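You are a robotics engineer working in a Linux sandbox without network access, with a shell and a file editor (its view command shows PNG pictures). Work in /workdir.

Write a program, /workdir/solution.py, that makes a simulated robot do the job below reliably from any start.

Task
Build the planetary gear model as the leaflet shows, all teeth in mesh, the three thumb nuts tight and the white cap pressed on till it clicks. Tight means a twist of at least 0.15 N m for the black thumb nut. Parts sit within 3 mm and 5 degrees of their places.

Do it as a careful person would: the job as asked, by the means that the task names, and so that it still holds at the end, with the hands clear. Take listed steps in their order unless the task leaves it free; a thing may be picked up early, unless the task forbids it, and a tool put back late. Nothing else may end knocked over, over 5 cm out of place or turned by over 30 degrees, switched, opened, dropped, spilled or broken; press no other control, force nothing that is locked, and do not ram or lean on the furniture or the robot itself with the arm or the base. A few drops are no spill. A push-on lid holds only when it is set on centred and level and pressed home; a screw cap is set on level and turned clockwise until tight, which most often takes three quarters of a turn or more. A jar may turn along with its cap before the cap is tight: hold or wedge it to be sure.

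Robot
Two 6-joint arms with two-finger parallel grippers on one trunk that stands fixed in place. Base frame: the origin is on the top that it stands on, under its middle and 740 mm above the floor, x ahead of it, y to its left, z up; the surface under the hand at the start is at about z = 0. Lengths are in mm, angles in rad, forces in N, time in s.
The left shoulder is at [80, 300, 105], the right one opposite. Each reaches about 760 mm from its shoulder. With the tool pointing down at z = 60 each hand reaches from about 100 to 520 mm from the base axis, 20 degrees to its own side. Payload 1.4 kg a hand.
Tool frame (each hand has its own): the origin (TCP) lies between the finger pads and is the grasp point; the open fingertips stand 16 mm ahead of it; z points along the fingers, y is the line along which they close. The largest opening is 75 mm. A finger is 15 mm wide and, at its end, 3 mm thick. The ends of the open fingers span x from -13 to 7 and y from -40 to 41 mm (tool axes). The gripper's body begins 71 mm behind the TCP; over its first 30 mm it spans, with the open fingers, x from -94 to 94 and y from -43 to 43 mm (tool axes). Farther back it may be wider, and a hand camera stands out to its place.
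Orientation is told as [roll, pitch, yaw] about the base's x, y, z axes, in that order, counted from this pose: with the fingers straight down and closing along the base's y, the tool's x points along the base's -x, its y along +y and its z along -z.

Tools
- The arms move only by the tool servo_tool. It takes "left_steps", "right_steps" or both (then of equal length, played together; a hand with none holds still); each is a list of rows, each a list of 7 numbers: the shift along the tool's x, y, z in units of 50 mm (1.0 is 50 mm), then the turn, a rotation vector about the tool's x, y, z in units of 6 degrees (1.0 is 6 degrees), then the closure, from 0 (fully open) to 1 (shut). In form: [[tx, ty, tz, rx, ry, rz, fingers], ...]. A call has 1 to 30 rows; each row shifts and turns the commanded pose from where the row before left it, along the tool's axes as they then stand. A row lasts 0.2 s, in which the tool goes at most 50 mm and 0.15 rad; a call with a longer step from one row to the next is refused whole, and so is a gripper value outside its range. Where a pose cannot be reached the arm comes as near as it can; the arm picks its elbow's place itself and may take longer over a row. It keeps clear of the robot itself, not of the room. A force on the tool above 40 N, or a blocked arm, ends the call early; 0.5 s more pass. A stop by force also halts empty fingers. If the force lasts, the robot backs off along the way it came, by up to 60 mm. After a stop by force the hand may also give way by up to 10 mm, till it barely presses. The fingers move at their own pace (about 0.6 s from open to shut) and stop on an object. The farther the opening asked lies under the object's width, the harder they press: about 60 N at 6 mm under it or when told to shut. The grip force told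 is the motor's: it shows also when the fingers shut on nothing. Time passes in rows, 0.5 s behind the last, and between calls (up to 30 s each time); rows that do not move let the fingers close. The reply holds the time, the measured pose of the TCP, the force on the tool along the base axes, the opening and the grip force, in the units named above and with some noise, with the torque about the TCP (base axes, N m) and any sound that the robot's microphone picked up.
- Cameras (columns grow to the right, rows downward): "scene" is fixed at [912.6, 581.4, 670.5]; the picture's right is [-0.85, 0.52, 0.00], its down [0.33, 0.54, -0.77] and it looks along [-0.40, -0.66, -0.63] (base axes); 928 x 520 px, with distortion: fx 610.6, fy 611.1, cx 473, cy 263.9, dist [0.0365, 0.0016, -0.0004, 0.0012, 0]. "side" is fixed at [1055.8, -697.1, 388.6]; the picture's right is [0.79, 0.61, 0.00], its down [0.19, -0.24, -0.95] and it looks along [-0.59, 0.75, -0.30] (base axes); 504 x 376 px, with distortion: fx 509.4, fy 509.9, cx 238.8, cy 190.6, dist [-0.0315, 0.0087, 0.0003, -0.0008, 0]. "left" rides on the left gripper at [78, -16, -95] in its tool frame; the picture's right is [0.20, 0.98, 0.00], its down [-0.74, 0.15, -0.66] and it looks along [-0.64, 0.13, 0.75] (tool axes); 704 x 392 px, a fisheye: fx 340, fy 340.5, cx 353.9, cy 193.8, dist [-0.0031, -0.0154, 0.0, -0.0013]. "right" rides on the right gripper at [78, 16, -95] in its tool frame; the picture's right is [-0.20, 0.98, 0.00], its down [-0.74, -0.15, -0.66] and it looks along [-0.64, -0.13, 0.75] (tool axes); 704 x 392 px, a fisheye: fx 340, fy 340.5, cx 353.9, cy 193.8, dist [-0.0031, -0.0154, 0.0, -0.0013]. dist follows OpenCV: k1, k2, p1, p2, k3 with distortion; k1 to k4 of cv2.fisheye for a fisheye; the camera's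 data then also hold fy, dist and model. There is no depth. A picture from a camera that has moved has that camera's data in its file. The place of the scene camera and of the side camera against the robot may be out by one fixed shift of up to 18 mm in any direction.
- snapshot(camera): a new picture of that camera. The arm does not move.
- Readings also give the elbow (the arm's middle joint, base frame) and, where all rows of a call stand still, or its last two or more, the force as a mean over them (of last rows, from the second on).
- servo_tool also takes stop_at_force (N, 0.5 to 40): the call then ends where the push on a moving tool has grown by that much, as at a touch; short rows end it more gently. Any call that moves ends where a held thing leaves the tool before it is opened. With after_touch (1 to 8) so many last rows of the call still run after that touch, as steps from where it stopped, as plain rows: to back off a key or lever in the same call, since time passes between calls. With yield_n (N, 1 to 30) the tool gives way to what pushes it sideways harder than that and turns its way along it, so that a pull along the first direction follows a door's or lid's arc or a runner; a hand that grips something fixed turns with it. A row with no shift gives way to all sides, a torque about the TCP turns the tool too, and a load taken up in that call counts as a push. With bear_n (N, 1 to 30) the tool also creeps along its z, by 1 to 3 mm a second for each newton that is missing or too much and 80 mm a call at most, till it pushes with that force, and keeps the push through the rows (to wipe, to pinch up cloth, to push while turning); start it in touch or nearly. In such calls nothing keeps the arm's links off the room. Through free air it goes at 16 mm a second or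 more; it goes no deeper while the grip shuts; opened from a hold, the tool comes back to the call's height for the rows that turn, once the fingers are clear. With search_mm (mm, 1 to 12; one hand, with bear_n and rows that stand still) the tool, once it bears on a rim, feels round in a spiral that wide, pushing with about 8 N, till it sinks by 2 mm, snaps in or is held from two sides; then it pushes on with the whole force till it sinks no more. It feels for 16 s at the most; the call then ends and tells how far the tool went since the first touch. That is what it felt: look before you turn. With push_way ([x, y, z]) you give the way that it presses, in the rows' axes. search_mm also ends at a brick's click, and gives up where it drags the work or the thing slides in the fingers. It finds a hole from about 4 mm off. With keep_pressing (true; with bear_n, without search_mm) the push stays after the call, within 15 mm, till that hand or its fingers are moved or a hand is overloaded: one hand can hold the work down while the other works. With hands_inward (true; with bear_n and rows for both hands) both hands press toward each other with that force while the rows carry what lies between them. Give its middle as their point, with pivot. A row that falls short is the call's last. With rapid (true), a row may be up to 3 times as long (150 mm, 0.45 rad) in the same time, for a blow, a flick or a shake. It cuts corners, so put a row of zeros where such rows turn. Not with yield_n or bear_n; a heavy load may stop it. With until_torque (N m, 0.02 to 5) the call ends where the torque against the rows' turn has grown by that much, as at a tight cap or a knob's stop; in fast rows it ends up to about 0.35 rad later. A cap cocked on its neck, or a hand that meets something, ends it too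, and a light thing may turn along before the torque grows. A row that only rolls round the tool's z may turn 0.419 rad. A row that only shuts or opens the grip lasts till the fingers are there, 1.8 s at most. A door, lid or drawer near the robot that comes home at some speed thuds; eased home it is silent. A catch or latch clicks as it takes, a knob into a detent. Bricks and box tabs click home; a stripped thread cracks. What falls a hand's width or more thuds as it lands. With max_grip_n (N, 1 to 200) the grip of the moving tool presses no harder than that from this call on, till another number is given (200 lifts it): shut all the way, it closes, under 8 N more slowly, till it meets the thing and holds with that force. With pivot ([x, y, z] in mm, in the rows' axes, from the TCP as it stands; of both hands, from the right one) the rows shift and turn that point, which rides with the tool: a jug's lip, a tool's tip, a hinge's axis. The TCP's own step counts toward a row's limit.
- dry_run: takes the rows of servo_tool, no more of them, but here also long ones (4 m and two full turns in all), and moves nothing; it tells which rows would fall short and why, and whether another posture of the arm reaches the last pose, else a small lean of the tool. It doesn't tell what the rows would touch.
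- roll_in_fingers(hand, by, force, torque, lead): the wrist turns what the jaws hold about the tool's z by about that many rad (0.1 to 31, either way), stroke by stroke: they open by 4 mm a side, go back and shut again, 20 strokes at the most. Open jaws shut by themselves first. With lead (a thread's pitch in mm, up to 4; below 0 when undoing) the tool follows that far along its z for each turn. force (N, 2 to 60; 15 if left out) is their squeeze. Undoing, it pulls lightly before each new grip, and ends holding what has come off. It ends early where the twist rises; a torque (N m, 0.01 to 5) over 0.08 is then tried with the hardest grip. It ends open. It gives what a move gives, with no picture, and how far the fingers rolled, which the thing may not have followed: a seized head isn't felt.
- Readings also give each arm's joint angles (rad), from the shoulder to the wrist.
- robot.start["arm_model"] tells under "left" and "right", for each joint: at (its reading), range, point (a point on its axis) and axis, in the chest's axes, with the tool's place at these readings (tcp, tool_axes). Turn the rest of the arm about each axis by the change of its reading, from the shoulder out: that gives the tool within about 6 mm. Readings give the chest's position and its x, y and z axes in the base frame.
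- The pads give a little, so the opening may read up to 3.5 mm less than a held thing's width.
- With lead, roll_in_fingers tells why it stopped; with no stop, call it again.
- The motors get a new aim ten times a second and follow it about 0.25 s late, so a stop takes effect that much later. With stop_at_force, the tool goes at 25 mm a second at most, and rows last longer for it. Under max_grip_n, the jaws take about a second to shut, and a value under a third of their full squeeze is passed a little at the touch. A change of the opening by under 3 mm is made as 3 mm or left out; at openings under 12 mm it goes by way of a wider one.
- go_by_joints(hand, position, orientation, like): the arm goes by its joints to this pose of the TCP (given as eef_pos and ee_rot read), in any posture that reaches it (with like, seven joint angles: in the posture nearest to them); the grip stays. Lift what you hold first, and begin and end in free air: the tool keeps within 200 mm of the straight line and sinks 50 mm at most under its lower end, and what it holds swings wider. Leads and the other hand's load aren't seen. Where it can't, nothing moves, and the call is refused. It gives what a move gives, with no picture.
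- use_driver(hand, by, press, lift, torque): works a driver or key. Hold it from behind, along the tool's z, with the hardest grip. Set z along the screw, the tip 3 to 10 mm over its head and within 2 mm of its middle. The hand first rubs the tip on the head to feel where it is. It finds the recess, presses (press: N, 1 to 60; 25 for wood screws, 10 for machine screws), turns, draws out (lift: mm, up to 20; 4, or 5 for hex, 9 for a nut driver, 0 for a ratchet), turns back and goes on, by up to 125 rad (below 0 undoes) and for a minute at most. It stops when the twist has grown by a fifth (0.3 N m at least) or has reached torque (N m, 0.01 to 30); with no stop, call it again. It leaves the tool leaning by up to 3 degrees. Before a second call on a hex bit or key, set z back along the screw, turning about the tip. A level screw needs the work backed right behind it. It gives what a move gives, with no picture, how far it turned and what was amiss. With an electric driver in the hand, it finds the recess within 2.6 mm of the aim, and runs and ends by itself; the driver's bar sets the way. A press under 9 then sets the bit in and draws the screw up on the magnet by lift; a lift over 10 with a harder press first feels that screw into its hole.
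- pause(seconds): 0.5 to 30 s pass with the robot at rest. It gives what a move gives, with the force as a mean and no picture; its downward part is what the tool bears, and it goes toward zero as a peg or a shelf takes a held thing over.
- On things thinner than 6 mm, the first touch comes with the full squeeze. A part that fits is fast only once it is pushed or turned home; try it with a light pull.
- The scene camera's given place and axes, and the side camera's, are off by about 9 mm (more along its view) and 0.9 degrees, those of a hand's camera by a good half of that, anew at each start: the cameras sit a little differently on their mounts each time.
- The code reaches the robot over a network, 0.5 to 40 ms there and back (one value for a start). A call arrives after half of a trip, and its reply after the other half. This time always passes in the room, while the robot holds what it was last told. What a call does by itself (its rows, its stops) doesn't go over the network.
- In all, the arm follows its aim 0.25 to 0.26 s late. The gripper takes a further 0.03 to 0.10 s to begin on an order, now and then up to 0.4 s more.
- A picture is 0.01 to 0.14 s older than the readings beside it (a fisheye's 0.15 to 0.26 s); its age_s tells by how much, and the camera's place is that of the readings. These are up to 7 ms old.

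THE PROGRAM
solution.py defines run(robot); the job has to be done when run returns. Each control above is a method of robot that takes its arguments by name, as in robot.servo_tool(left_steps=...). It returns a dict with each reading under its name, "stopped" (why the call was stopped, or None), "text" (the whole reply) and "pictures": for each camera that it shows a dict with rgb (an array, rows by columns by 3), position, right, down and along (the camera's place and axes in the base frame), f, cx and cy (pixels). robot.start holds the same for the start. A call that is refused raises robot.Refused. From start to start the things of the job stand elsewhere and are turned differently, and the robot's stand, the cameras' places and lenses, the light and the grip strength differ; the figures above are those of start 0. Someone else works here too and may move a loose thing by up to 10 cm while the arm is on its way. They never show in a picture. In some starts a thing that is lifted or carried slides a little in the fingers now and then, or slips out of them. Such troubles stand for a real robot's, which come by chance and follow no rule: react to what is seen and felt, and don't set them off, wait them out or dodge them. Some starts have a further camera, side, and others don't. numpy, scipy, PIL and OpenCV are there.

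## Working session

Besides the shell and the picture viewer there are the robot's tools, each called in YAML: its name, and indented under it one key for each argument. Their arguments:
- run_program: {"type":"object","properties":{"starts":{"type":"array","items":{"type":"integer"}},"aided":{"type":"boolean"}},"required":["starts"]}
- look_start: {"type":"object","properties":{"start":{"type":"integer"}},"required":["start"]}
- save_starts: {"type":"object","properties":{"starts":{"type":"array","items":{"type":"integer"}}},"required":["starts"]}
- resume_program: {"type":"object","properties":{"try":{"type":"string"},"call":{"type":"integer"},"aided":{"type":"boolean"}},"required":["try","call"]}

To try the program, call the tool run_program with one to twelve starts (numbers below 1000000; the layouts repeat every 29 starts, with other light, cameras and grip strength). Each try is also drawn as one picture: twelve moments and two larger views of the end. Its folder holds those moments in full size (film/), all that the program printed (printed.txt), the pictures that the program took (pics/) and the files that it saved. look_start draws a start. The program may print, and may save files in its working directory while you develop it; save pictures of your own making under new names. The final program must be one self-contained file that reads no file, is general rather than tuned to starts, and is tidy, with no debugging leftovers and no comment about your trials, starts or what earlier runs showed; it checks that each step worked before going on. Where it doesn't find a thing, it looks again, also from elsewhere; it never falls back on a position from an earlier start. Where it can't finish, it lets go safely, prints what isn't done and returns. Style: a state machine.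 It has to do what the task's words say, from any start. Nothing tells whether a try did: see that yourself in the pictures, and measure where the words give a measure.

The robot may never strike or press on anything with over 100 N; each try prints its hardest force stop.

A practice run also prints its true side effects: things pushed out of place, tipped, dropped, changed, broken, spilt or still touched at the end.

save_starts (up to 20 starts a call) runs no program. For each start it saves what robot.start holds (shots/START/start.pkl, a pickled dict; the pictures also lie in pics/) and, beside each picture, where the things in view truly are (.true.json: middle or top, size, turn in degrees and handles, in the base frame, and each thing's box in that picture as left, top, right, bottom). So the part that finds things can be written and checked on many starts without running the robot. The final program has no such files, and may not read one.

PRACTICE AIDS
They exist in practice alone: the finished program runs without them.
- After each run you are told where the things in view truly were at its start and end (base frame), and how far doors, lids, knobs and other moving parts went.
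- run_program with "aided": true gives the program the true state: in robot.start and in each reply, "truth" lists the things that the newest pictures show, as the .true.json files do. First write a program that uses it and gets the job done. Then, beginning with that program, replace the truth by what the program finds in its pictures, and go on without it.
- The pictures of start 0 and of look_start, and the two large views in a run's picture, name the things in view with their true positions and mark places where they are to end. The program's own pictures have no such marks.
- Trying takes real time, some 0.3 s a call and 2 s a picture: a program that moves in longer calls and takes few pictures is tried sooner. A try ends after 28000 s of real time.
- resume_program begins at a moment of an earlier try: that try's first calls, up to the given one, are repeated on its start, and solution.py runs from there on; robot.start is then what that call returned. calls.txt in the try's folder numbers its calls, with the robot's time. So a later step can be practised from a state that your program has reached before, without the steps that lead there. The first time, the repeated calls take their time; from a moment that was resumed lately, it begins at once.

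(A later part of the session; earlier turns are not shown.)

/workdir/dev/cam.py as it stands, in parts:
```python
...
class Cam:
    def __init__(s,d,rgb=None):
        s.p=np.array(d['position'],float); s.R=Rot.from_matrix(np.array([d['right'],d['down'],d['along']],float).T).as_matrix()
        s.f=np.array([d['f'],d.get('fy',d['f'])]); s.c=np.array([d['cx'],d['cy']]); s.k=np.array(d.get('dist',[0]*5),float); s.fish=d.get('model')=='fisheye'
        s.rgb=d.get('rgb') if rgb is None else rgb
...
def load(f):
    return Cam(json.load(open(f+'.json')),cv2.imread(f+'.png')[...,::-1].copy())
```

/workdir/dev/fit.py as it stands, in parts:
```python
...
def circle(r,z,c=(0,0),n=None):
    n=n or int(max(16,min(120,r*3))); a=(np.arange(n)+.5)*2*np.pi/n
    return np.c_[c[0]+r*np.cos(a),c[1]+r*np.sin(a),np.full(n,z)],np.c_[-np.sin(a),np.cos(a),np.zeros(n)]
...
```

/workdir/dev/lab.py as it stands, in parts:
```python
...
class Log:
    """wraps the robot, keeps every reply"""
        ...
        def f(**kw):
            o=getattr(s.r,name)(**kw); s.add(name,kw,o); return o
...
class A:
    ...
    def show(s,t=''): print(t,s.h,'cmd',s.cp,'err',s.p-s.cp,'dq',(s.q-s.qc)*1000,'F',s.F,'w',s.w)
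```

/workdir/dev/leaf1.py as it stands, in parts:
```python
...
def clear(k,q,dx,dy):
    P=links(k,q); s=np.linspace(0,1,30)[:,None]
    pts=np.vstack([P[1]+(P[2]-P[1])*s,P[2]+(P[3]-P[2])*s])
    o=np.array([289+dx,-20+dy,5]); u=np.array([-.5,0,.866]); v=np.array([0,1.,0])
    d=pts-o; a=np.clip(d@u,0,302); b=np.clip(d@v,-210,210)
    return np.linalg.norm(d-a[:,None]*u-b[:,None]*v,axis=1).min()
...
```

View /tmp/m.png

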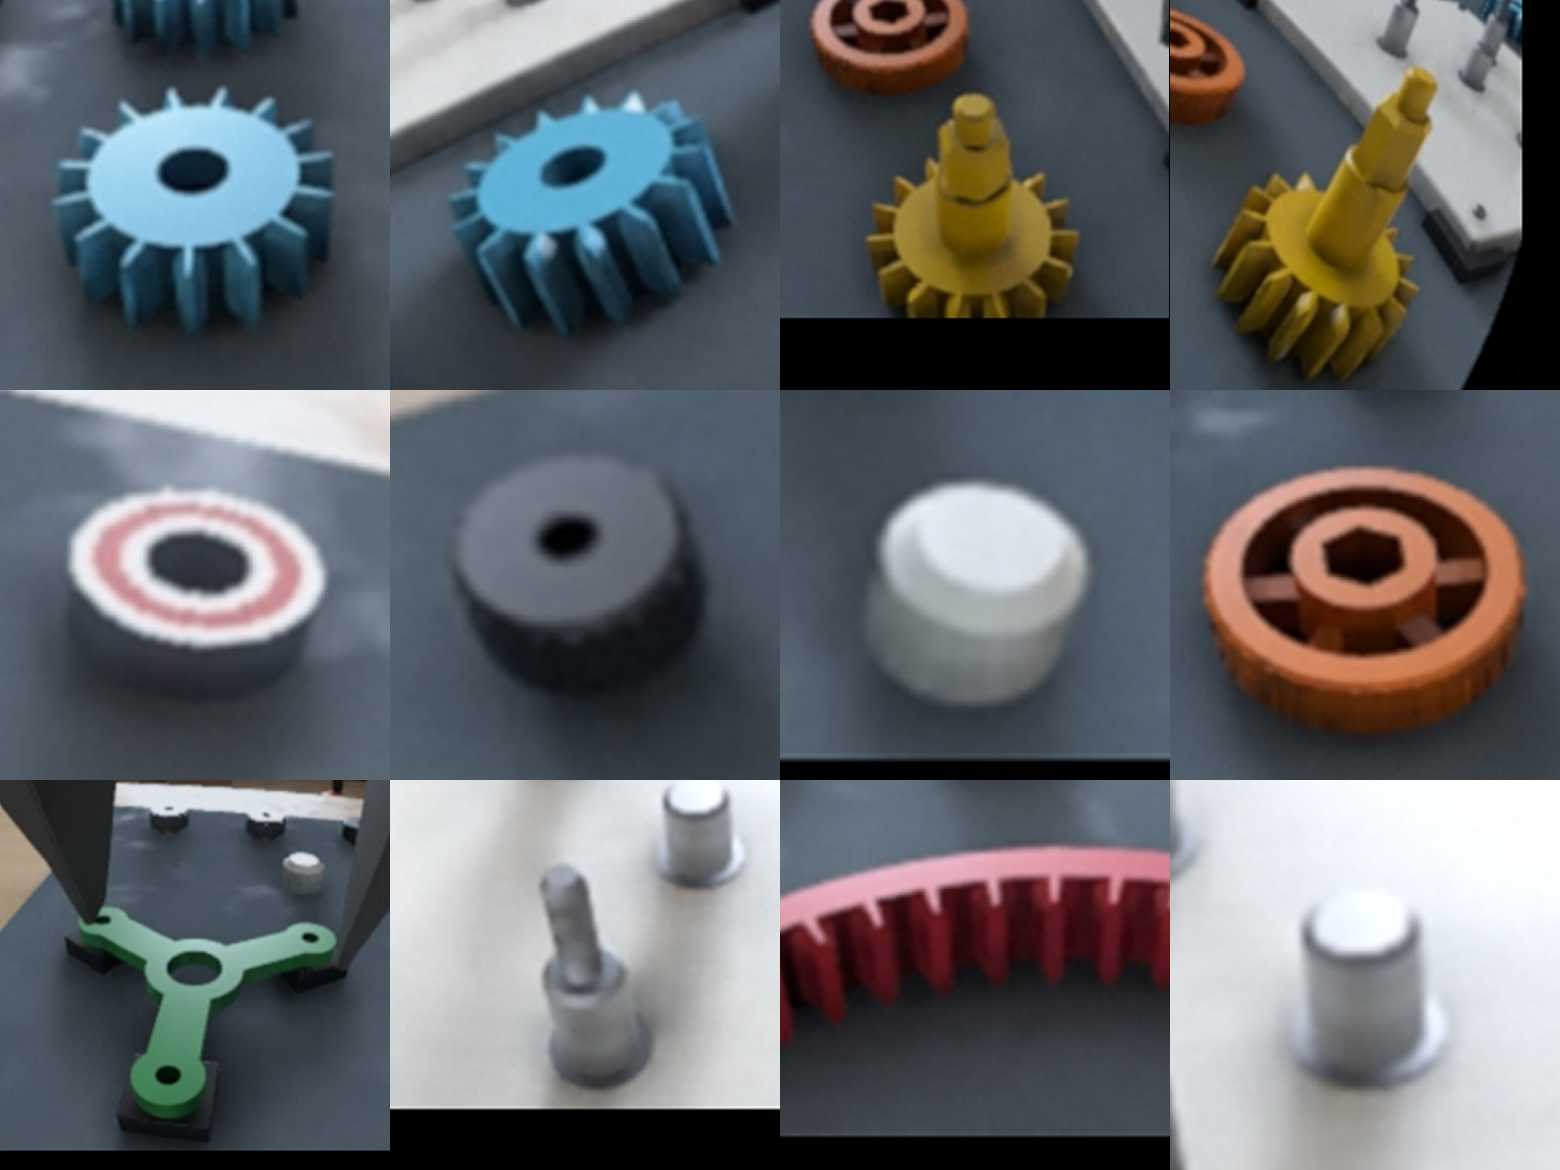

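```bash
mkdir -p /workdir/src && cd /workdir/src && cat > a_geometry.py <<'E'
import cv2
import numpy as np
from numpy.linalg import inv, norm
from scipy.spatial.transform import Rotation

DEG = np.pi / 180
UP = np.array([0.0, 0.0, 1.0])


class Trouble(Exception):
    """A step did not come off; the text says what was seen or felt."""


# ---------------------------------------------------------------- rigid motions

def turned(vector):
    """The rotation matrix of a rotation vector."""
    return cv2.Rodrigues(np.array(vector, float))[0]


def turn_of(matrix):
    """The rotation vector of a rotation matrix."""
    return Rotation.from_matrix(matrix).as_rotvec()


def frame(place=(0, 0, 0), axes=None):
    pose = np.eye(4)
    pose[:3, 3] = place
    if axes is not None:
        pose[:3, :3] = axes
    return pose


def upright(place, yaw=0.0):
    return frame(place, turned(yaw * UP))


def carry(pose, points):
    return np.asarray(points, float) @ pose[:3, :3].T + pose[:3, 3]


def nudged(pose, step):
    """The pose after a shift and a turn (six numbers) in its own axes."""
    return pose @ frame(step[:3], turned(step[3:]))


def step_between(first, second):
    relative = inv(first) @ second
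    return np.r_[relative[:3, 3], turn_of(relative[:3, :3])]


def raised(pose, height):
    return frame(height * UP) @ pose


def swung(pose, point, vector):
    """The pose turned about a fixed point."""
    return frame(point, turned(vector)) @ frame(-np.asarray(point)) @ pose


def yaw_of(pose):
    return np.arctan2(pose[1, 0] - pose[0, 1], pose[0, 0] + pose[1, 1])


def lean_of(pose):
    return np.arccos(np.clip(pose[2, 2], -1, 1))


def wrap(angle, period=2 * np.pi):
    return (angle + period / 2) % period - period / 2


def polar(radius, angle, z=0.0):
    return np.array([radius * np.cos(angle), radius * np.sin(angle), z])


def hand_axes(heading, lean):
    """Fingers pointing down, leaning towards the heading and closing across it."""
    return turned(heading * UP) @ turned([0, -lean, 0]) @ np.diag([-1.0, 1.0, -1.0])


def spread(across, up, tip, yaw):
    """The covariance of an upright thing's pose."""
    return np.diag(np.square([across, across, up, tip, tip, yaw]))


E
cat > b_shapes.py <<'E'
# ---------------------------------------------------------------- what things look like

def ring_edge(radius, z, at=(0, 0), arc=(0, 2 * np.pi)):
    """Points on a level circle, each with its tangent."""
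    count = int(np.clip(radius * (arc[1] - arc[0]) / 1.6, 12, 150))
    a = arc[0] + (np.arange(count) + 0.5) * (arc[1] - arc[0]) / count
    return np.c_[at[0] + radius * np.cos(a), at[1] + radius * np.sin(a), np.full(count, z),
                 -np.sin(a), np.cos(a), np.zeros(count)]


def line_edge(start, end, pitch=1.6):
    """Points on a straight edge, each with its tangent."""
    start, way = np.array(start, float), np.subtract(end, start)
    count = max(2, round(norm(way) / pitch))
    share = (np.arange(count)[:, None] + 0.5) / count
    return np.c_[start + way * share, np.tile(way / norm(way), (count, 1))]


def repeated(edges, fold):
    """The edges, set all round the axis so many times."""
    edges = np.vstack(edges)
    turns = [turned(2 * np.pi * k / fold * UP).T for k in range(fold)]
    return [np.c_[edges[:, :3] @ axes, edges[:, 3:] @ axes] for axes in turns]


class Shape:
    """A thing's edges and bulk in its own frame, whose z is its axis.

    edges: what can be seen without knowing how the thing is turned; marks: what shows its turn,
    fold times round; walls: upright cylinders (x, y, radius, z0, z1), seen by their outlines;
    tubes: solids (x, y, outer radius, inner radius, z0, z1) that hide what lies behind them.
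    """

    def __init__(self, edges=(), walls=(), tubes=(), marks=(), fold=1):
        self.edges, self.walls, self.marks, self.fold = list(edges), walls, list(marks), fold
        self.tubes = np.array(tubes, float).reshape(-1, 6)

    def outline(self, eye, marks=True):
        edges = self.edges + (self.marks if marks else [])
        for x, y, radius, low, high in self.walls:
            towards = np.arctan2(eye[1] - y, eye[0] - x)
            aside = np.arccos(min(1, radius / np.hypot(eye[0] - x, eye[1] - y)))
            for angle in (towards - aside, towards + aside):
                foot = polar(radius, angle) + (x, y, 0)
                edges = edges + [line_edge(foot + low * UP, foot + high * UP)]
        return np.vstack(edges)

    def hides(self, points, eye):
        """Which of the points lie behind this thing for the eye."""
        x, y, outer, inner, low, high = self.tubes.T
        way = eye - points
        dx, dy = points[:, :1] - x, points[:, 1:2] - y
        a = way[:, :1] ** 2 + way[:, 1:2] ** 2 + 1e-9
        b, c = dx * way[:, :1] + dy * way[:, 1:2], dx * dx + dy * dy

        def within(radius):
            root = np.sqrt(np.maximum(b * b - a * (c - radius ** 2), 0))
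            return (-b - root) / a, (-b + root) / a

        levels = np.sort([(z - points[:, 2:]) / (way[:, 2:] + 1e-9) for z in (low + 0.1, high - 0.1)], 0)
        enter, leave = within(outer - 0.1)
        enter = np.maximum(np.maximum(enter, levels[0]), 0)
        leave = np.minimum(np.minimum(leave, levels[1]), 1)
        bore_in, bore_out = within(inner + 0.1)
        return ((enter < leave) & ~((inner > 0) & (bore_in <= enter) & (leave <= bore_out))).any(1)


STUDS = [polar(45, k * 120 * DEG + np.pi)[:2] for k in range(3)]
PLATE_TOP = 9.4           # above the kit board
SEAT, CENTRE_TOP, SHOULDER, STUD_TOP = 0.9, 16.5, 20.7, 39.6      # above the plate


def plate_shape():
    edges = repeated([line_edge((85, -74, 0), (85, 74, 0), 3)], 4)
    edges += [ring_edge(8, SEAT - 0.2, at) for at in STUDS + [(0, 0)]]
    walls = [(0, 0, 5.85, 3, CENTRE_TOP - 2)]
    tubes = [(0, 0, 6, 0, 0, CENTRE_TOP)]
    for x, y in STUDS:
        walls += [(x, y, 5.85, 3, SHOULDER - 2), (x, y, 2.5, SHOULDER + 2, STUD_TOP - 3)]
        tubes += [(x, y, 5.85, 0, 0, SHOULDER), (x, y, 2.5, 0, 0, STUD_TOP)]
    return Shape(edges, walls, tubes)


def gear_marks():
    return repeated([line_edge((20, 0, 17), (25, 0, 17)), line_edge((25.5, 0, 3), (25.5, 0, 14), 2.5)], 15)


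PLATE = plate_shape()
BEARING = Shape([ring_edge(14, 8), ring_edge(11.6, 8), ring_edge(8.4, 8), ring_edge(6, 8), ring_edge(14, 0)],
                [(0, 0, 14, 1, 7)], [(0, 0, 14, 6, 0, 8)])
PLANET = Shape([ring_edge(19, 17), ring_edge(6.2, 17)], (), [(0, 0, 25.5, 6.2, 0, 17)], gear_marks(), 15)
SUN = Shape([ring_edge(19, 17), ring_edge(8.5, 17)], [(0, 0, 8.5, 19, 36), (0, 0, 4.2, 53, 58)],
            [(0, 0, 25.5, 0, 0, 17), (0, 0, 8.5, 0, 17, 50), (0, 0, 4.2, 0, 50, 60)], gear_marks(), 15)
RING = Shape([ring_edge(78, 19), ring_edge(71.3, 19), ring_edge(78, 0)], (), [(0, 0, 78, 65, 0, 19)],
             repeated([line_edge((66, 0, 19), (70.5, 0, 19))], 45), 45)
NUT = Shape([ring_edge(11.3, 14), ring_edge(2.8, 14), ring_edge(11.7, 0.4)], [(0, 0, 12, 2, 12)],
            [(0, 0, 11.7, 0, 0, 13)])
CAP = Shape([ring_edge(7.2, 14), ring_edge(10, 11.5), ring_edge(10, 0)], [(0, 0, 10, 1, 10.5)],
            [(0, 0, 10, 0, 0, 11.5), (0, 0, 7.2, 0, 0, 14)])
WHEEL = Shape([ring_edge(26.8, 11), ring_edge(20.6, 11), ring_edge(12, 14), ring_edge(27, 0)],
              [(0, 0, 27, 1, 10)], [(0, 0, 26.8, 20.6, 0, 11), (0, 0, 12, 0, 0, 14)],
              repeated([line_edge((7.2, -3.4, 14), (7.2, 3.4, 14))], 6), 6)
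CARRIER = Shape([ring_edge(9, 6)], (),
                [(0, 0, 14, 9, 0, 6)] + [(*(k * at), 7, 0, 0, 6) for at in STUDS for k in (0.4, 0.6, 0.8, 1)],
                repeated([ring_edge(3, 6, (-45, 0)), ring_edge(9, 6, (-45, 0), (60 * DEG, 300 * DEG)),
                          line_edge((-16, 6.5, 6), (-37, 6.5, 6)), line_edge((-16, -6.5, 6), (-37, -6.5, 6)),
                          ring_edge(15, 6, arc=(-28 * DEG, 28 * DEG))], 3), 3)

# The leaflet's frame lies on the table under the middle of its lower edge; it leans back along -x.
LEAFLET_HALF, LEAFLET_FOOT, LEAFLET_TOP = 210, np.array([0.0, 0.0, 5.0]), np.array([-148.5, 0.0, 267.0])
LEAFLET_CORNERS = np.array([end + (0, side * LEAFLET_HALF, 0) for end, side in
                            ((LEAFLET_FOOT, -1), (LEAFLET_FOOT, 1), (LEAFLET_TOP, 1), (LEAFLET_TOP, -1))])
LEAFLET = Shape([line_edge(LEAFLET_CORNERS[k - 1], LEAFLET_CORNERS[k], 5) for k in range(4)])

# A finger's outline as its own hand's camera sees it; y counts from the pad outwards.
FINGER = np.array([(-64.08, 2.33, -50), (-6.31, -1.13, 14.22), (5.5, -0.5, 16), (6.08, 1.91, 15.8),
                   (6.28, 6.66, -11.5), (6.44, 22.65, -50)])


def finger_points(points, side, opening):
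    return (points + (0, opening / 2, 0)) * (1, side, 1)


def open_fingers_shape():
    edges = []
    for side in (1, -1):
        corners = finger_points(FINGER, side, 75)
        for k, (start, end) in enumerate([(0.4, 0.95), (0.15, 0.85), (0.25, 0.75), (0.05, 0.9), (0.1, 0.7)]):
            way = corners[k + 1] - corners[k]
            edges.append(line_edge(corners[k] + start * way, corners[k] + end * way, 0.4 if k == 2 else 2))
    return Shape(edges)


OPEN_FINGERS = open_fingers_shape()


E
cat > c_vision.py <<'E'
# ---------------------------------------------------------------- pictures

class Fit:
    """A thing as found in a picture: pose, its covariance, and the share of its edges that were seen."""

    def __init__(self, pose, cover, support, count):
        self.pose, self.cover, self.support, self.count = pose, cover, support, count


class View:
    """A picture together with its lens and the camera's pose."""

    def __init__(self, picture, pose=None):
        self.rgb = np.asarray(picture["rgb"], np.float32)
        self.focal = np.array([picture["f"], picture.get("fy", picture["f"])])
        self.centre = np.array([picture["cx"], picture["cy"]])
        self.dist = list(picture.get("dist", [0] * 5))
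        self.fisheye = picture.get("model") == "fisheye"
        axes = np.array([picture["right"], picture["down"], picture["along"]], float).T
        self.pose = frame(picture["position"], Rotation.from_matrix(axes).as_matrix()) if pose is None else pose
        self.clear = np.zeros(self.rgb.shape[:2], np.uint8)
        self.clear[3:-3, 3:-3] = 1
        if self.fisheye:
            rows, columns = np.indices(self.clear.shape)
            self.clear[np.hypot(columns - self.centre[0], rows - self.centre[1]) > 342] = 0
        self._fields = {}

    def pixels(self, points):
        """Where points, given in the camera's frame, show."""
        k = self.dist
        if self.fisheye:
            aside = np.hypot(points[..., 0], points[..., 1]) + 1e-9
            angle = np.arctan2(aside, points[..., 2])
            bent = angle * np.polyval([k[3], k[2], k[1], k[0], 1], angle ** 2)
            return points[..., :2] * (bent / aside)[..., None] * self.focal + self.centre
        x, y = points[..., 0] / points[..., 2], points[..., 1] / points[..., 2]
        r2 = x * x + y * y
        gain = np.polyval([k[4], k[1], k[0], 1], r2)
        bent = [x * gain + 2 * k[2] * x * y + k[3] * (r2 + 2 * x * x),
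                y * gain + 2 * k[3] * x * y + k[2] * (r2 + 2 * y * y)]
        return np.stack(bent, -1) * self.focal + self.centre

    def project(self, points):
        return self.pixels(carry(inv(self.pose), points))

    def sample(self, image, pixels, how=cv2.INTER_LINEAR):
        """The image's values at an array of pixels."""
        pixels = np.asarray(pixels, np.float32)
        values = cv2.remap(image, pixels if pixels.ndim == 3 else pixels[None], None, how)
        return values if pixels.ndim == 3 else values[0]

    def in_sight(self, points, others=()):
        """Which points are in the picture and not behind the fingers or the given (shape, pose) pairs."""
        seen = self.sample(self.clear, self.project(points), cv2.INTER_NEAREST) > 0
        for shape, pose in others:
            back = inv(pose)
            seen &= ~shape.hides(carry(back, points), carry(back, self.pose[:3, 3]))
        return seen

    def blank_fingers(self, tool, opening):
        base = np.array([(-70, 0, -62), (-70, 24, -62), (7, 0, -62), (7, 28, -62)])
        mask = np.zeros_like(self.clear)
        for side in (1, -1):
            for part in (FINGER[:5], np.vstack([FINGER[[0, 1, 4, 5]], base])):
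                corners = finger_points(part, side, opening)
                rims = np.linspace(corners[:, None], corners[None], 5).reshape(-1, 3)
                hull = cv2.convexHull(self.project(carry(tool, rims)).round().astype(np.int32))
                cv2.fillConvexPoly(mask, hull, 1)
        self.clear[cv2.dilate(mask, np.ones((5, 5), np.uint8)) > 0] = 0

    def edge_field(self, blur):
        """The strength and direction of the picture's edges, as doubled angles."""
        if 0 not in self._fields:
            smooth = cv2.GaussianBlur(self.rgb, (0, 0), 0.8)
            gx, gy = cv2.Sobel(smooth, -1, 1, 0) / 8, cv2.Sobel(smooth, -1, 0, 1) / 8
            field = np.dstack([(gx * gx - gy * gy).sum(2), 2 * (gx * gy).sum(2)])
            size = norm(field, axis=2, keepdims=True) + 1e-6
            self._fields[0] = field / size * np.minimum(np.sqrt(size) / 12, 1) * self.clear[..., None]
        if blur not in self._fields:
            self._fields[blur] = cv2.GaussianBlur(self._fields[0], (0, 0), blur)
        return self._fields[blur]

    def edges_of(self, shape, pose, others=(), marks=True):
        """The shape's edge points that this picture should show."""
        edges = shape.outline(carry(inv(pose), self.pose[:3, 3]), marks)
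        return edges[self.in_sight(carry(pose, edges[:, :3]), [(shape, pose), *others])]

    def drawn(self, edges, pose):
        """Pixels and normals of edge points."""
        pixels = self.project(carry(pose, edges[:, :3]))
        along = self.project(carry(pose, edges[:, :3] + 0.1 * edges[:, 3:])) - pixels
        return pixels, along[:, ::-1] * (1, -1) / (norm(along, axis=1, keepdims=True) + 1e-9)

    def slopes(self, edges, pose):
        """How the pixels move with each of the six numbers of a small step of the pose."""
        pixels = self.project(carry(pose, edges[:, :3]))
        sizes = [0.01] * 3 + [1e-4] * 3
        return np.array([(self.project(carry(nudged(pose, step), edges[:, :3])) - pixels) / size
                         for size, step in zip(sizes, np.diag(sizes))])

    def match(self, pixels, normals, blur):
        """How well the picture's edges lie along the given ones."""
        doubled = np.c_[normals[:, 0] ** 2 - normals[:, 1] ** 2, 2 * normals[:, 0] * normals[:, 1]]
        return (self.sample(self.edge_field(blur), pixels) * doubled.astype(np.float32)).sum((-1, -2))

    def nearest_edges(self, pixels, normals, reach):
        """Distance along each normal to the likeliest edge, and that edge's strength."""
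        steps = np.arange(-reach - 1, reach + 1.01, 0.5)
        across = pixels[:, None] + steps[:, None] * normals[:, None]
        along = (normals[:, ::-1] * (-1, 1))[:, None]
        profile = sum(self.sample(self.rgb, across + k * along) for k in (-0.8, 0, 0.8)) / 3
        rise = norm(profile[:, 2:] - profile[:, :-2], axis=2)
        before, here, after = rise[:, :-2], rise[:, 1:-1], rise[:, 2:]
        score = np.sqrt(here) * (here > before) * (here >= after) * np.exp(-0.5 * (steps[2:-2] / reach) ** 2)
        best = np.arange(len(pixels)), score.argmax(1)
        bend = np.minimum(before[best] - 2 * here[best] + after[best], -1e-6)
        offset = np.clip(0.25 * (before[best] - after[best]) / bend, -0.5, 0.5)
        return steps[2:-2][best[1]] + offset, here[best] * (score[best] > 0)

    def search(self, edges, pose, cover, seed):
        """The pose within the covariance whose edges match the picture best, by narrowing random draws."""
        rng = np.random.default_rng(seed)
        edges = rng.permutation(edges)[:250]
        start, prior, least = pose, inv(cover), cover * 1e-4
        for _ in range(9):
            pixels, normals = self.drawn(edges, pose)
            steps = rng.multivariate_normal(np.zeros(6), cover * 1.7, 1500)
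            moves = np.tensordot(steps, self.slopes(edges, pose), 1)
            blur = float(np.clip(round(np.abs(moves).mean() / 2.5), 1, 5))
            total = steps + step_between(start, pose)
            score = self.match(pixels + moves, normals, blur) / len(edges)
            best = steps[np.argsort(0.002 * ((total @ prior) * total).sum(1) - score)[:40]]
            pose, cover = nudged(pose, best.mean(0)), np.cov(best.T) * 0.8 + least
        return pose

    def refine(self, shape, pose, start, cover, others, marks):
        """Pulls the edges on to the picture's, held back by what was known (start and its covariance)."""
        prior = inv(cover)
        for reach in (3, 2, 2):
            edges = self.edges_of(shape, pose, others, marks)
            if len(edges) < 12:
                return Fit(start, cover, 0, 0)
            pixels, normals = self.drawn(edges, pose)
            gaps, strength = self.nearest_edges(pixels, normals, reach)
            rows = (self.slopes(edges, pose) * normals).sum(2).T
            step, gone = np.zeros(6), step_between(start, pose)
            for _ in range(5):
                weights = np.clip(strength / 12 - 0.25, 0, 1) / (1 + ((gaps - rows @ step) / 0.5) ** 2) / 0.7 ** 2
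                known = rows.T @ (rows * weights[:, None]) + prior
                step = np.linalg.solve(known, rows.T @ (weights * gaps) - prior @ gone)
            pose = nudged(pose, step)
        support = np.mean((strength > 5) & (np.abs(gaps - rows @ step) < 0.9))
        return Fit(pose, inv(known), support, len(edges))

    def best_turn(self, shape, pose, others):
        """The pose turned about its axis till the shape's marks match."""
        def score(turn):
            edges = self.edges_of(shape, turn, others)
            return self.match(*self.drawn(edges, turn), 1.0) / len(edges) if len(edges) else -1

        period = 2 * np.pi / shape.fold
        angles = np.linspace(-period / 2, period / 2, max(16, round(period / (1.5 * DEG))), endpoint=False)
        return max((pose @ upright((0, 0, 0), angle) for angle in angles), key=score)

    def track(self, shape, pose, cover, others=(), turn_known=True, tries=2):
        """Finds a thing near the pose where it is expected."""
        edges = self.edges_of(shape, pose, others, turn_known)
        if len(edges) < 12:
            return Fit(pose, cover, 0, 0)
        guesses = [pose] + [self.search(edges, pose, cover, seed) for seed in range(tries)]
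        fit = max((self.refine(shape, guess, pose, cover, others, turn_known) for guess in guesses),
                  key=lambda found: found.support * np.sqrt(found.count))
        if turn_known or not shape.marks:
            return fit
        turn = inv(fit.pose) @ self.best_turn(shape, fit.pose, others)
        back = np.kron(np.eye(2), turn[:3, :3])
        cover = back.T @ cover @ back + spread(0, 0, 0, 2 * DEG)
        return self.refine(shape, fit.pose @ turn, pose @ turn, cover, others, True)


E
cat > d_arm.py <<'E'
# ---------------------------------------------------------------- one arm

JOINTS = [0, 1, 3, 4, 5, 6]                                      # the third of the seven readings is fixed
STIFFNESS = np.array([70.0, 70.0, 60.0, 20.0, 12.0, 12.0])       # N m / rad
DRAG = np.array([4.0, 20.0, 16.0, 22.0, 12.0, 12.0]) / 1000      # a moving joint trails its command by this
SAG = np.array([0.0, 6.0, 7.0, 0.0, 0.0, 0.0]) / 1000            # the joint's weight pulls it this far
BREAKAWAY = np.array([8.0, 44.0, 32.0, 28.0, 25.0, 21.0]) / 1000  # the least one-row pulse that moves a joint
PULSE_GAIN = np.array([0.5, 0.9, 0.9, 0.55, 0.6, 0.55])          # motion for each rad of pulse beyond that
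PLAY = np.array([3.0, 1.5, 1.5, 3.0, 3.0, 3.0]) / 1000           # what no calibration tells of a joint
OPEN = 75.0


class Arm:
    """One arm, with what its camera has shown of where the hand truly is.

    errors holds the shift of the arm's base (3), the joints' offsets (6) and the step from the
    camera's nominal mount to its true one (6).
    """

    def __init__(self, robot, side):
        self.robot, self.side = robot, side
        model, chest = robot.start["arm_model"][side], np.array(robot.start["chest position"])
        self.zero = np.array(model["at"])[JOINTS]
        self.limits = np.array(model["range"])[JOINTS]
        self.pivots = np.array(model["point"])[JOINTS] + chest
        self.spindles = np.array(model["axis"])[JOINTS]
        self.spindles /= norm(self.spindles, axis=1, keepdims=True)
        self.tip = frame(model["tcp"] + chest, Rotation.from_matrix(np.transpose(model["tool_axes"])).as_matrix())
        s = 1 if side == "left" else -1
        axes = [[0.2017 * s, -0.7392, -0.6426], [0.9794, 0.1527 * s, 0.1319 * s], [0, -0.656, 0.7548]]
        self.mount = frame((78, -16 * s, -95), Rotation.from_matrix(axes).as_matrix())
        self.errors = np.zeros(15)
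        self.cover = np.diag(np.square([16, 16, 5] + [2.5 * DEG] * 6 + [6] * 3 + [0.6 * DEG] * 3))
        self.breakaway = np.array([BREAKAWAY, BREAKAWAY])
        self.read(robot.start)
        self.aim, self.closure = self.joints.copy(), 1 - min(self.opening / OPEN, 1)

    # -- kinematics

    def chain(self, joints):
        """The tool's pose by the nominal model, and its Jacobian."""
        pose, pivots, spindles = np.eye(4), [], []
        for pivot, spindle, angle in zip(self.pivots, self.spindles, joints - self.zero):
            pivots.append(carry(pose, pivot))
            spindles.append(pose[:3, :3] @ spindle)
            axes = turned(spindle * angle)
            pose = pose @ frame(pivot - axes @ pivot, axes)
        pose = pose @ self.tip
        return pose, np.hstack([np.cross(spindles, pose[:3, 3] - pivots), spindles]).T

    def tool_at(self, joints, errors=None):
        errors = self.errors if errors is None else errors
        return frame(errors[:3]) @ self.chain(joints + errors[3:9])[0]

    def camera_at(self, joints, errors=None):
        errors = self.errors if errors is None else errors
        return self.tool_at(joints, errors) @ nudged(self.mount, errors[9:])

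    @property
    def tool(self):
        return self.tool_at(self.joints)

    def miss(self, goal, joints):
        """Shift and turn from the tool to the goal, and the Jacobian there."""
        pose, jacobian = self.chain(joints + self.errors[3:9])
        return np.r_[goal[:3, 3] - pose[:3, 3] - self.errors[:3], turn_of(goal[:3, :3] @ pose[:3, :3].T)], jacobian

    def joints_for(self, goal, near=None):
        joints = np.array(self.aim if near is None else near)
        scale = np.array([1, 1, 1, 200, 200, 200])
        for _ in range(50):
            miss, jacobian = self.miss(goal, joints)
            miss, jacobian = miss * scale, jacobian * scale[:, None]
            if norm(miss) < 1e-3:
                return joints
            step = np.linalg.solve(jacobian.T @ jacobian + 0.01 * np.eye(6), jacobian.T @ miss)
            joints += step * min(1, 0.3 / np.abs(step).max())
        raise Trouble(f"the {self.side} arm cannot reach {goal[:3, 3].round()}")

    def room(self, goal):
        """How far from its limit the tightest joint would be at this pose."""
        try:
            joints = self.joints_for(goal, self.zero)
        except Trouble:
            return -1.0
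        return min((joints - self.limits[:, 0]).min(), (self.limits[:, 1] - joints).min())

    def bearing_to(self, place):
        way = place[:2] - self.pivots[0, :2] - self.errors[:2]
        return np.arctan2(way[1], way[0])

    # -- readings and commands

    def read(self, reply):
        rough = np.array(reply[f"{self.side}_joint angles"])[JOINTS]
        pose, jacobian = self.chain(rough)
        rows = jacobian[:3]
        gap = reply[f"{self.side}_eef_pos"] - pose[:3, 3]
        self.joints = rough + rows.T @ np.linalg.solve(rows @ rows.T + 200 ** 2 * np.eye(3), gap)
        self.opening = reply[f"{self.side}_gripper_width"]
        self.force = np.array(reply[f"{self.side}_force"])
        self.moment = np.array(reply[f"{self.side}_moment"])

    def play(self, path, opening=None, **options):
        """Commands the joint vectors of the path, a row each, with more rows where a step is too long."""
        if opening is not None:
            self.closure = float(np.clip(1 - opening / OPEN, 0, 1))
        longest = np.array([45, 0.135]) * (3 if options.get("rapid") else 1)
        rows, last = [], self.aim
        for joints in path:
            joints = np.clip(joints, self.limits[:, 0] + 0.003, self.limits[:, 1] - 0.003)
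            step = step_between(self.chain(last)[0], self.chain(joints)[0])
            pieces = int(max(norm(step[:3]) / longest[0], norm(step[3:]) / longest[1])) + 1
            poses = [self.chain(between)[0] for between in np.linspace(last, joints, pieces + 1)]
            for first, second, aim in zip(poses, poses[1:], np.linspace(last, joints, pieces + 1)[1:]):
                step = step_between(first, second)
                rows.append(([*step[:3] / 50, *step[3:] / (6 * DEG), self.closure], aim))
            last = joints
        for start in range(0, len(rows), 30):
            batch = rows[start:start + 30]
            reply = self.robot.servo_tool(**{f"{self.side}_steps": [[float(v) for v in row] for row, _ in batch]},
                                          **options)
            self.read(reply)
            self.aim = self.joints.copy() if reply["stopped"] else batch[-1][1]
            if reply["stopped"]:
                break
        return reply

    def wait(self, seconds=0.5):
        self.read(self.robot.pause(seconds=seconds))

    def path_to(self, goal, stride, start=None):
        """Joint vectors along the straight line from the tool to the goal."""
        joints = self.joints if start is None else start
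        pose = self.tool_at(joints)
        step = step_between(pose, goal)
        count = int(max(norm(step[:3]) / stride, norm(step[3:]) / (stride / 280))) + 1
        path = []
        for share in np.arange(1, count + 1) / count:
            joints = self.joints_for(nudged(pose, step * share), joints)
            path.append(joints)
        return path

    def lead(self, path):
        """The commands that make the joints keep to the path in spite of their friction."""
        ways = np.diff([self.joints] + list(path), axis=0)
        sense = np.clip((0.5 * ways + 0.1 * ways.sum(0)) / 0.002, -1, 1)
        return list(path + sense * DRAG - SAG)

    def move(self, *goals, stride=30, opening=None, **options):
        """Goes through the goals in straight lines and lets the joints rest at the last."""
        path = []
        for goal in goals:
            path += self.path_to(goal, stride, path[-1] if path else None)
        commands = self.lead(path)
        reply = self.play(commands + [commands[-1], path[-1] - SAG], opening, **options)
        if reply["stopped"]:
            raise Trouble(f"the {self.side} arm was stopped: {reply['stopped']}")

    def settle(self, goal, across=0.35, up=0.7, turn=0.6 * DEG, tries=25):
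        """Taps the joints, which stick, with short pulses till the tool is within the bounds."""
        scale = 1 / np.array([across, across, up, turn, turn, turn])
        for _ in range(tries):
            miss, jacobian = self.miss(goal, self.joints)
            miss, jacobian = miss * scale, jacobian * scale[:, None]
            if max(norm(miss[:2]), abs(miss[2]), np.abs(miss[3:]).max()) < 1:
                return True
            step = self.fewest_joints(miss, jacobian)
            side, moving = (step > 0).astype(int), step != 0
            rest = self.joints - SAG
            size = self.breakaway[side, range(6)] + np.minimum(0.8 * np.abs(step), 0.03) / PULSE_GAIN
            before = self.joints
            self.play([rest + np.sign(step) * size, rest + 0.5 * step], rapid=True)
            short = np.minimum(0.8 * np.abs(step), 0.03) - np.sign(step) * (self.joints - before)
            learnt = np.clip(0.7 * short / PULSE_GAIN, -0.008, 0.005) + 0.05 * BREAKAWAY * (short > 0.5 * np.abs(step))
            self.breakaway[side, range(6)] += learnt * moving
            self.breakaway = np.clip(self.breakaway, 0.4 * BREAKAWAY, 1.7 * BREAKAWAY + 0.004)
        return False

    @staticmethod
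    def fewest_joints(miss, jacobian):
        """A step that leaves little of the miss, sparing those joints that jump the most."""
        moving = np.ones(6, bool)

        def solved(which):
            step = np.zeros(6)
            step[which] = np.linalg.lstsq(jacobian[:, which], miss, rcond=None)[0]
            return step

        for joint in (2, 1, 3, 0, 4, 5):
            fewer = moving & (np.arange(6) != joint)
            if fewer.any() and np.abs(miss - jacobian @ solved(fewer)).max() < (0.8 if joint == 2 else 0.65):
                moving = fewer
        return solved(moving)

    def grip(self, opening, force=200):
        self.play([self.aim] * (8 if force < 200 else 4), opening, max_grip_n=force)

    # -- the hand's camera

    def look(self, blank=True):
        self.wait()
        picture = self.robot.snapshot(camera=self.side)["pictures"][self.side]
        view = View(picture, self.camera_at(self.joints))
        if blank:
            view.blank_fingers(self.tool, self.opening)
        return view

    def learn(self, seen_from, expected, fit, prior, noise):
        """Corrects the errors by a fit that was made with the given prior covariance."""
        gain = self.cover @ seen_from.T @ inv(prior)
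        self.errors = self.errors + gain @ step_between(expected, fit.pose)
        self.cover = self.cover - gain @ (prior - fit.cover - noise) @ gain.T

    def effect(self, pose, camera_at):
        """How a fixed thing seems to move with each of the errors."""
        camera = camera_at(self.errors)
        return np.array([step_between(pose, camera @ inv(camera_at(self.errors + step)) @ pose)
                         for step in np.eye(15) * 1e-4]).T / 1e-4

    def find_plate(self, view, plate, others=()):
        """Finds the plate, whose pose is the world's anchor, and learns the arm's errors from it."""
        effect = self.effect(plate, lambda errors: self.camera_at(self.joints, errors))
        play = effect[:, 3:9] * PLAY
        prior = effect @ self.cover @ effect.T + play @ play.T + spread(0.5, 0.5, 0.1 * DEG, 0.1 * DEG)
        fit = view.track(PLATE, plate, prior, others, tries=4 if prior[0, 0] > 25 else 1)
        if fit.support < 0.55 or fit.count < 50:
            return None
        self.learn(effect, plate, fit, prior, 0)
        camera = self.camera_at(self.joints)
        fit.pose, view.pose = camera @ inv(view.pose) @ fit.pose, camera
        return fit

    def find_fingers(self):
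        """Learns how the camera sits on the hand from the outline of the open fingers."""
        view, tool = self.look(blank=False), self.tool
        effect = self.effect(tool, lambda errors: tool @ nudged(self.mount, errors[9:]))
        prior = effect @ self.cover @ effect.T + spread(0.1, 0.1, 0.3 * DEG, 0.3 * DEG)
        fit = view.track(OPEN_FINGERS, tool, prior, tries=4)
        if fit.support < 0.8:
            return False
        self.learn(effect, tool, fit, prior, 0)
        return True


E
cat > /workdir/dev/build.sh <<'E'
#!/bin/bash
cat /workdir/src/[a-z]_*.py > /workdir/dev/sol.py
E
chmod +x /workdir/dev/build.sh; /workdir/dev/build.sh; cd /workdir/dev; python -c "import sol"; grep -n "def run\|go(\|joints(" ../runs/005_start0/calls.txt | head -3
```

```text
(no output)
```

```bash
cd /workdir && python - <<'E'
import re
p='src/d_arm.py'; s=open(p).read()
s=s.replace("def learn(self, seen_from, expected, fit, prior, noise):","def learn(self, effect, expected, fit, prior):").replace("self.cover @ seen_from.T","self.cover @ effect.T").replace("(prior - fit.cover - noise)","(prior - fit.cover)").replace("fit, prior, 0)","fit, prior)")
open(p,'w').write(s)
E
dev/build.sh
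cat > dev/dv.py <<'E'
import sys,os,pickle,time; sys.path.insert(0,'/workdir/dev')
import sol
from sol import *
from lab import Log,readlog
np.set_printoptions(precision=2,suppress=True,linewidth=190)
N=[0]
def overlay(view,items,s=2,others=()):
    im=cv2.resize(np.clip(view.rgb[...,::-1],0,255).astype('u1'),None,fx=s,fy=s,interpolation=cv2.INTER_CUBIC)
    for shape,pose in items:
        e=view.edges_of(shape,pose,others)
        if len(e):
            for u in (view.project(carry(pose,e[:,:3]))+.5)*s-.5: cv2.circle(im,(int(u[0]*16),int(u[1]*16)),14,(0,255,0) if shape in(RING,BEARING,WHEEL) else (0,0,255),-1,cv2.LINE_AA,4)
    return im[::-1,::-1] if view.fisheye else im
def show(view,items,name='',others=()):
    N[0]+=1; cv2.imwrite('v%03d_%s.jpg'%(N[0],name),overlay(view,items,others=others))
def pp(T): return '%s r%s'%(T[:3,3],turn_of(T[:3,:3])/DEG)
def sd(c): return np.sqrt(np.diag(c))/np.array([1,1,1,DEG,DEG,DEG])
def errs(a): return '%s %s | %s %s'%(a.errors[:3],a.errors[3:9]/DEG,a.errors[9:12],a.errors[12:]/DEG)
def hand(p,heading,lean): return frame(p,hand_axes(heading*DEG,lean*DEG))
def save(name,**kw):
    for v in kw.values():
        if isinstance(v,Arm): v._r=v.robot; v.robot=None
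    pickle.dump({k:({x:y for x,y in v.__dict__.items() if x!='_r'} if isinstance(v,Arm) else v) for k,v in kw.items()},open(name,'wb'))
    for v in kw.values():
        if isinstance(v,Arm): v.robot=v._r; del v._r
def restore(robot,name):
    d=pickle.load(open(name,'rb'))
    for k,v in d.items():
        if isinstance(v,dict) and 'spindles' in v: a=Arm.__new__(Arm); a.__dict__.update(v); a.robot=robot; d[k]=a
    return d
E
cat > solution.py <<'E'
import sys; sys.path.insert(0,'/workdir/dev')
from dv import *
def run(robot):
    r=Log(robot); plate=upright((460,-20,18.4)); arms={}
    for side,s in(('right',-1),('left',1)):
        a=arms[side]=Arm(r,side)
        a.move(hand((330,s*400,130),s*20,0),hand((250,s*450,80),s*38,-5))
        print(a.find_fingers(),errs(a))
        a.move(hand((330,s*400,140),s*20,10))
        for p,hd,ln in(((420,230,110),60,20),((470,200,100),85,25),((380,190,120),45,15),((440,180,80),75,12)):
            a.move(hand((p[0],s*p[1]-(0 if s<0 else 40),p[2]),-s*hd,ln+8)); v=a.look(); t=time.time(); f=a.find_plate(v,plate)
            if f is None: print('none'); show(v,[(PLATE,plate)],'none'); continue
            print('%.2f %d %.1fs'%(f.support,f.count,time.time()-t),pp(f.pose),errs(a),a.joints[0]/DEG); show(v,[(PLATE,f.pose)])
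        a.move(hand((400,s*300,140),0,15))
    save('s.pkl',**arms)
E
```

```text
(no output)
```

run_program:
  starts: [0]

```text
start 0: the program ran to its end; ended at 48 s after 34 calls; force stops 0; side effects: none; picture: runs/010_start0/film.png
truly, at the start (base frame, mm): sealed bearing middle [555.0, 125.0, 13.0], turned 90.0 degrees; sealed bearing middle [555.0, -240.0, 13.0], turned 90.0 degrees; sealed bearing middle [555.0, -300.0, 13.0], turned 90.0 degrees; sealed bearing middle [555.0, -360.0, 13.0], turned 90.0 degrees; sun gear middle [375.0, 135.0, 39.0], turned 90.0 degrees; planet gear middle [370.0, -170.0, 18.0], turned 90.0 degrees; planet gear middle [455.0, -170.0, 18.0], turned 90.0 degrees; planet gear middle [540.0, -170.0, 18.0], turned 90.0 degrees; ring gear middle [415.0, -312.0, 19.0], turned 90.0 degrees; planet carrier middle [394.0, 275.0, 20.0], turned 90.0 degrees; hand wheel middle [470.0, 140.0, 16.0], turned 90.0 degrees; black thumb nut middle [555.0, 195.0, 16.0], turned 90.0 degrees; black thumb nut middle [555.0, 255.0, 16.0], turned 90.0 degrees; black thumb nut middle [555.0, 315.0, 16.0], turned 90.0 degrees; shaft cap middle [495.0, 235.0, 16.0], turned 90.0 degrees; gear model base middle [460.0, -20.0, 34.0], turned 90.0 degrees
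truly, at the end (base frame, mm): sealed bearing middle [555.0, 125.0, 13.0], turned 90.0 degrees; sealed bearing middle [555.0, -240.0, 13.0], turned 90.0 degrees; sealed bearing middle [555.0, -300.0, 13.0], turned 90.0 degrees; sealed bearing middle [555.0, -360.0, 13.0], turned 90.0 degrees; sun gear middle [375.0, 135.0, 39.0], turned 90.0 degrees; planet gear middle [370.0, -170.0, 18.0], turned 90.0 degrees; planet gear middle [455.0, -170.0, 18.0], turned 90.0 degrees; planet gear middle [540.0, -170.0, 18.0], turned 90.0 degrees; ring gear middle [415.0, -312.0, 19.0], turned 90.0 degrees; planet carrier middle [394.0, 275.0, 20.0], turned 90.0 degrees; hand wheel middle [470.0, 140.0, 16.0], turned 90.0 degrees; black thumb nut middle [555.0, 195.0, 16.0], turned 90.0 degrees; black thumb nut middle [555.0, 255.0, 16.0], turned 90.0 degrees; black thumb nut middle [555.0, 315.0, 16.0], turned 90.0 degrees; shaft cap middle [495.0, 235.0, 16.0], turned 90.0 degrees; gear model base middle [460.0, -20.0, 34.0], turned 90.0 degrees
True [0. 0. 0.] [0. 0. 0. 0. 0. 0.] | [-1.46 -5.89  4.64] [-0.01  0.1   0.01]
0.89 295 0.3s [460.18 -19.87  18.53] r[0.01 0.   0.03] [-10.65   5.24  -0.84] [-1.5  -1.03 -0.09 -1.08  0.13  1.77] | [-1.36 -5.95  4.64] [-0.04  0.06  0.01] 5.918394094820119
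0.90 325 0.1s [459.58 -19.46  19.27] r[ 0.09 -0.08 -0.01] [-13.91  -0.94   1.4 ] [-0.5  -0.03 -0.63 -1.85  0.6   2.73] | [-1.6  -6.04  4.62] [-0.08  0.16  0.1 ] 7.0090599676215
0.88 329 0.1s [461.12 -20.89  18.12] r[-0.03  0.01 -0.15] [-14.13  -4.42   1.3 ] [ 0.08 -0.05 -0.64 -2.08  0.7   3.27] | [-1.57 -6.08  4.61] [-0.1   0.15  0.1 ] 16.709228453025556
0.93 299 0.1s [460.48 -21.17  19.03] r[ 0.07  0.01 -0.16] [-15.09  -5.62   1.13] [ 0.3   0.22 -0.98 -2.07  0.75  3.43] | [-1.52 -6.04  4.62] [-0.08  0.13  0.11] 15.8311743030285
True [-0. -0. -0.] [-0. -0. -0. -0. -0. -0.] | [-6.8   1.09 -1.26] [-0.1   0.16  0.12]
0.94 289 0.3s [460.36 -19.76  18.76] r[-0.02  0.03  0.06] [-9.49 -1.29 -0.59] [ 0.51 -1.23 -0.36 -1.08  2.67 -1.43] | [-6.85  1.1  -1.26] [-0.1   0.18  0.16] 12.358959274321718
0.94 338 0.1s [459.73 -18.81  18.61] r[0.08 0.09 0.21] [-16.33  -0.36   2.66] [ 0.48  0.61 -1.57 -1.73  2.47 -1.76] | [-6.81  1.04 -1.28] [-0.13  0.17  0.13] 11.330582296449478
0.91 300 0.1s [460.98 -19.29  18.56] r[ 0.06 -0.05  0.09] [-15.68   1.89   2.21] [ 0.85  0.44 -1.37 -1.96  2.48 -1.38] | [-6.79  1.15 -1.29] [-0.07  0.16  0.12] 21.977067755442306
0.93 296 0.1s [459.81 -18.79  18.8 ] r[0.03 0.06 0.19] [-16.37   1.41   1.72] [ 0.8   0.62 -1.67 -1.85  2.47 -1.51] | [-6.71  1.17 -1.29] [-0.07  0.13  0.08] 19.961486906166805
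```

```bash
cd /workdir && cat > solution.py <<'E'
import sys; sys.path.insert(0,'/workdir/dev')
from dv import *
def run(robot):
    r=Log(robot); d=restore(r,'/workdir/runs/010_start0/s.pkl'); a=d['right']; b=d['left']
    b.move(hand((330,400,140),20,5))
    L=upright((289,-20,0)); top=carry(L,LEAFLET_TOP); u=np.array([-.493,0,.87])
    G=frame(top-10*u,turned([0,-29.5*DEG,0])@hand_axes(90*DEG,35*DEG))
    H=frame(65*u)@G; P=frame((-140,20,0))@G
    for T in(H,G,P,frame(65*u)@P): print(a.joints_for(T,a.zero+[-1.4,0,0,0,0,0]),a.room(T))
    q=a.joints_for(H,a.zero+[-1.4,0,0,0,0,0]); q1=q.copy(); q1[0]=0
    a.play([q1,q1]); a.play([q,q]); a.settle(H,2,3,2*DEG); a.look(); r.snapshot(camera='scene')
    a.move(G,stride=15); a.settle(G,2,3,2*DEG); a.look(); r.snapshot(camera='scene'); print(pp(inv(G)@a.tool))
    a.grip(0,40); print(a.opening,pp(inv(G)@a.tool)); a.look()
    a.move(raised(G,12),stride=5); print(a.tool[:3,3]-G[:3,3],a.force);  r.snapshot(camera='scene'); r.snapshot(camera='side')
    for k in(.33,.66,1):
        T=frame((-140*k,20*k,12))@G; a.move(T,stride=10); print(a.tool[:3,3]-T[:3,3],a.force,a.opening)
    r.snapshot(camera='scene'); r.snapshot(camera='side')
    a.move(P,stride=5); a.grip(75); a.move(frame(65*u)@P,stride=15)
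    q=a.aim.copy(); q[0]=0; a.play([q,q]); a.move(hand((400,-300,140),0,15)); r.snapshot(camera='scene'); r.snapshot(camera='side')
    save('s.pkl',**d)
E
```

```text
(no output)
```

resume_program:
  try: "010_start0"
  call: 34

```text
start 0: the program crashed; ended at 93 s after 36 calls; force stops 0; side effects: none; picture: runs/011_start0/film.png
truly, at the start (base frame, mm): sealed bearing middle [555.0, 125.0, 13.0], turned 90.0 degrees; sealed bearing middle [555.0, -240.0, 13.0], turned 90.0 degrees; sealed bearing middle [555.0, -300.0, 13.0], turned 90.0 degrees; sealed bearing middle [555.0, -360.0, 13.0], turned 90.0 degrees; sun gear middle [375.0, 135.0, 39.0], turned 90.0 degrees; planet gear middle [370.0, -170.0, 18.0], turned 90.0 degrees; planet gear middle [455.0, -170.0, 18.0], turned 90.0 degrees; planet gear middle [540.0, -170.0, 18.0], turned 90.0 degrees; ring gear middle [415.0, -312.0, 19.0], turned 90.0 degrees; planet carrier middle [394.0, 275.0, 20.0], turned 90.0 degrees; hand wheel middle [470.0, 140.0, 16.0], turned 90.0 degrees; black thumb nut middle [555.0, 195.0, 16.0], turned 90.0 degrees; black thumb nut middle [555.0, 255.0, 16.0], turned 90.0 degrees; black thumb nut middle [555.0, 315.0, 16.0], turned 90.0 degrees; shaft cap middle [495.0, 235.0, 16.0], turned 90.0 degrees; gear model base middle [460.0, -20.0, 34.0], turned 90.0 degrees
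truly, at the end (base frame, mm): sealed bearing middle [555.0, 125.0, 13.0], turned 90.0 degrees; sealed bearing middle [555.0, -240.0, 13.0], turned 90.0 degrees; sealed bearing middle [555.0, -300.0, 13.0], turned 90.0 degrees; sealed bearing middle [555.0, -360.0, 13.0], turned 90.0 degrees; sun gear middle [375.0, 135.0, 39.0], turned 90.0 degrees; planet gear middle [370.0, -170.0, 18.0], turned 90.0 degrees; planet gear middle [455.0, -170.0, 18.0], turned 90.0 degrees; planet gear middle [540.0, -170.0, 18.0], turned 90.0 degrees; ring gear middle [415.0, -312.0, 19.0], turned 90.0 degrees; planet carrier middle [394.0, 275.0, 20.0], turned 90.0 degrees; hand wheel middle [470.0, 140.0, 16.0], turned 90.0 degrees; black thumb nut middle [555.0, 195.0, 16.0], turned 90.0 degrees; black thumb nut middle [555.0, 255.0, 16.0], turned 90.0 degrees; black thumb nut middle [555.0, 315.0, 16.0], turned 90.0 degrees; shaft cap middle [495.0, 235.0, 16.0], turned 90.0 degrees; gear model leaflet middle [161.0, -6.0, 133.0], turned 99.0 degrees
[ 1.61 -0.17  1.37  1.33  2.    5.95] 0.20603746811039692
[ 1.47 -0.29  1.72  1.05  1.91  5.83] 0.4874152142910393
[-4.27 -0.05  1.48  1.31  2.22  0.07] 0.2268524295579808
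[-4.17  0.17  0.98  1.67  2.26  0.19] -0.1356456383117115
[ 0.68 -1.23 -0.11] r[-0.74  0.39  0.91]
2.8 [ 0.29 -3.09 -0.42] r[-0.29  0.37  0.58]
[0.36 0.76 6.07] [ 0.8 -1.3 -4.5]
[ 9.4  -1.34 -2.6 ] [ 4.8 -1.  -6.1] 2.9
[19.07 -9.36 -1.41] [ 5.1 -0.8 -5.3] 3.4
[ 56.56 -21.85   2.72] [15.2 -3.6 -9.3] 3.2
Traceback (most recent call last):
  File "solution.py", line 18, in run
    a.move(P,stride=5); a.grip(75); a.move(frame(65*u)@P,stride=15)
                                    ~~~~~~^^^^^^^^^^^^^^^^^^^^^^^^^
  File "/workdir/dev/sol.py", line 560, in move
    raise Trouble(f"the {self.side} arm was stopped: {reply['stopped']}")
sol.Trouble: the right arm was stopped: stopped in row 6 (right hand): the arm was blocked (arm near the robot's body); the commanded pose is now the measured one
```

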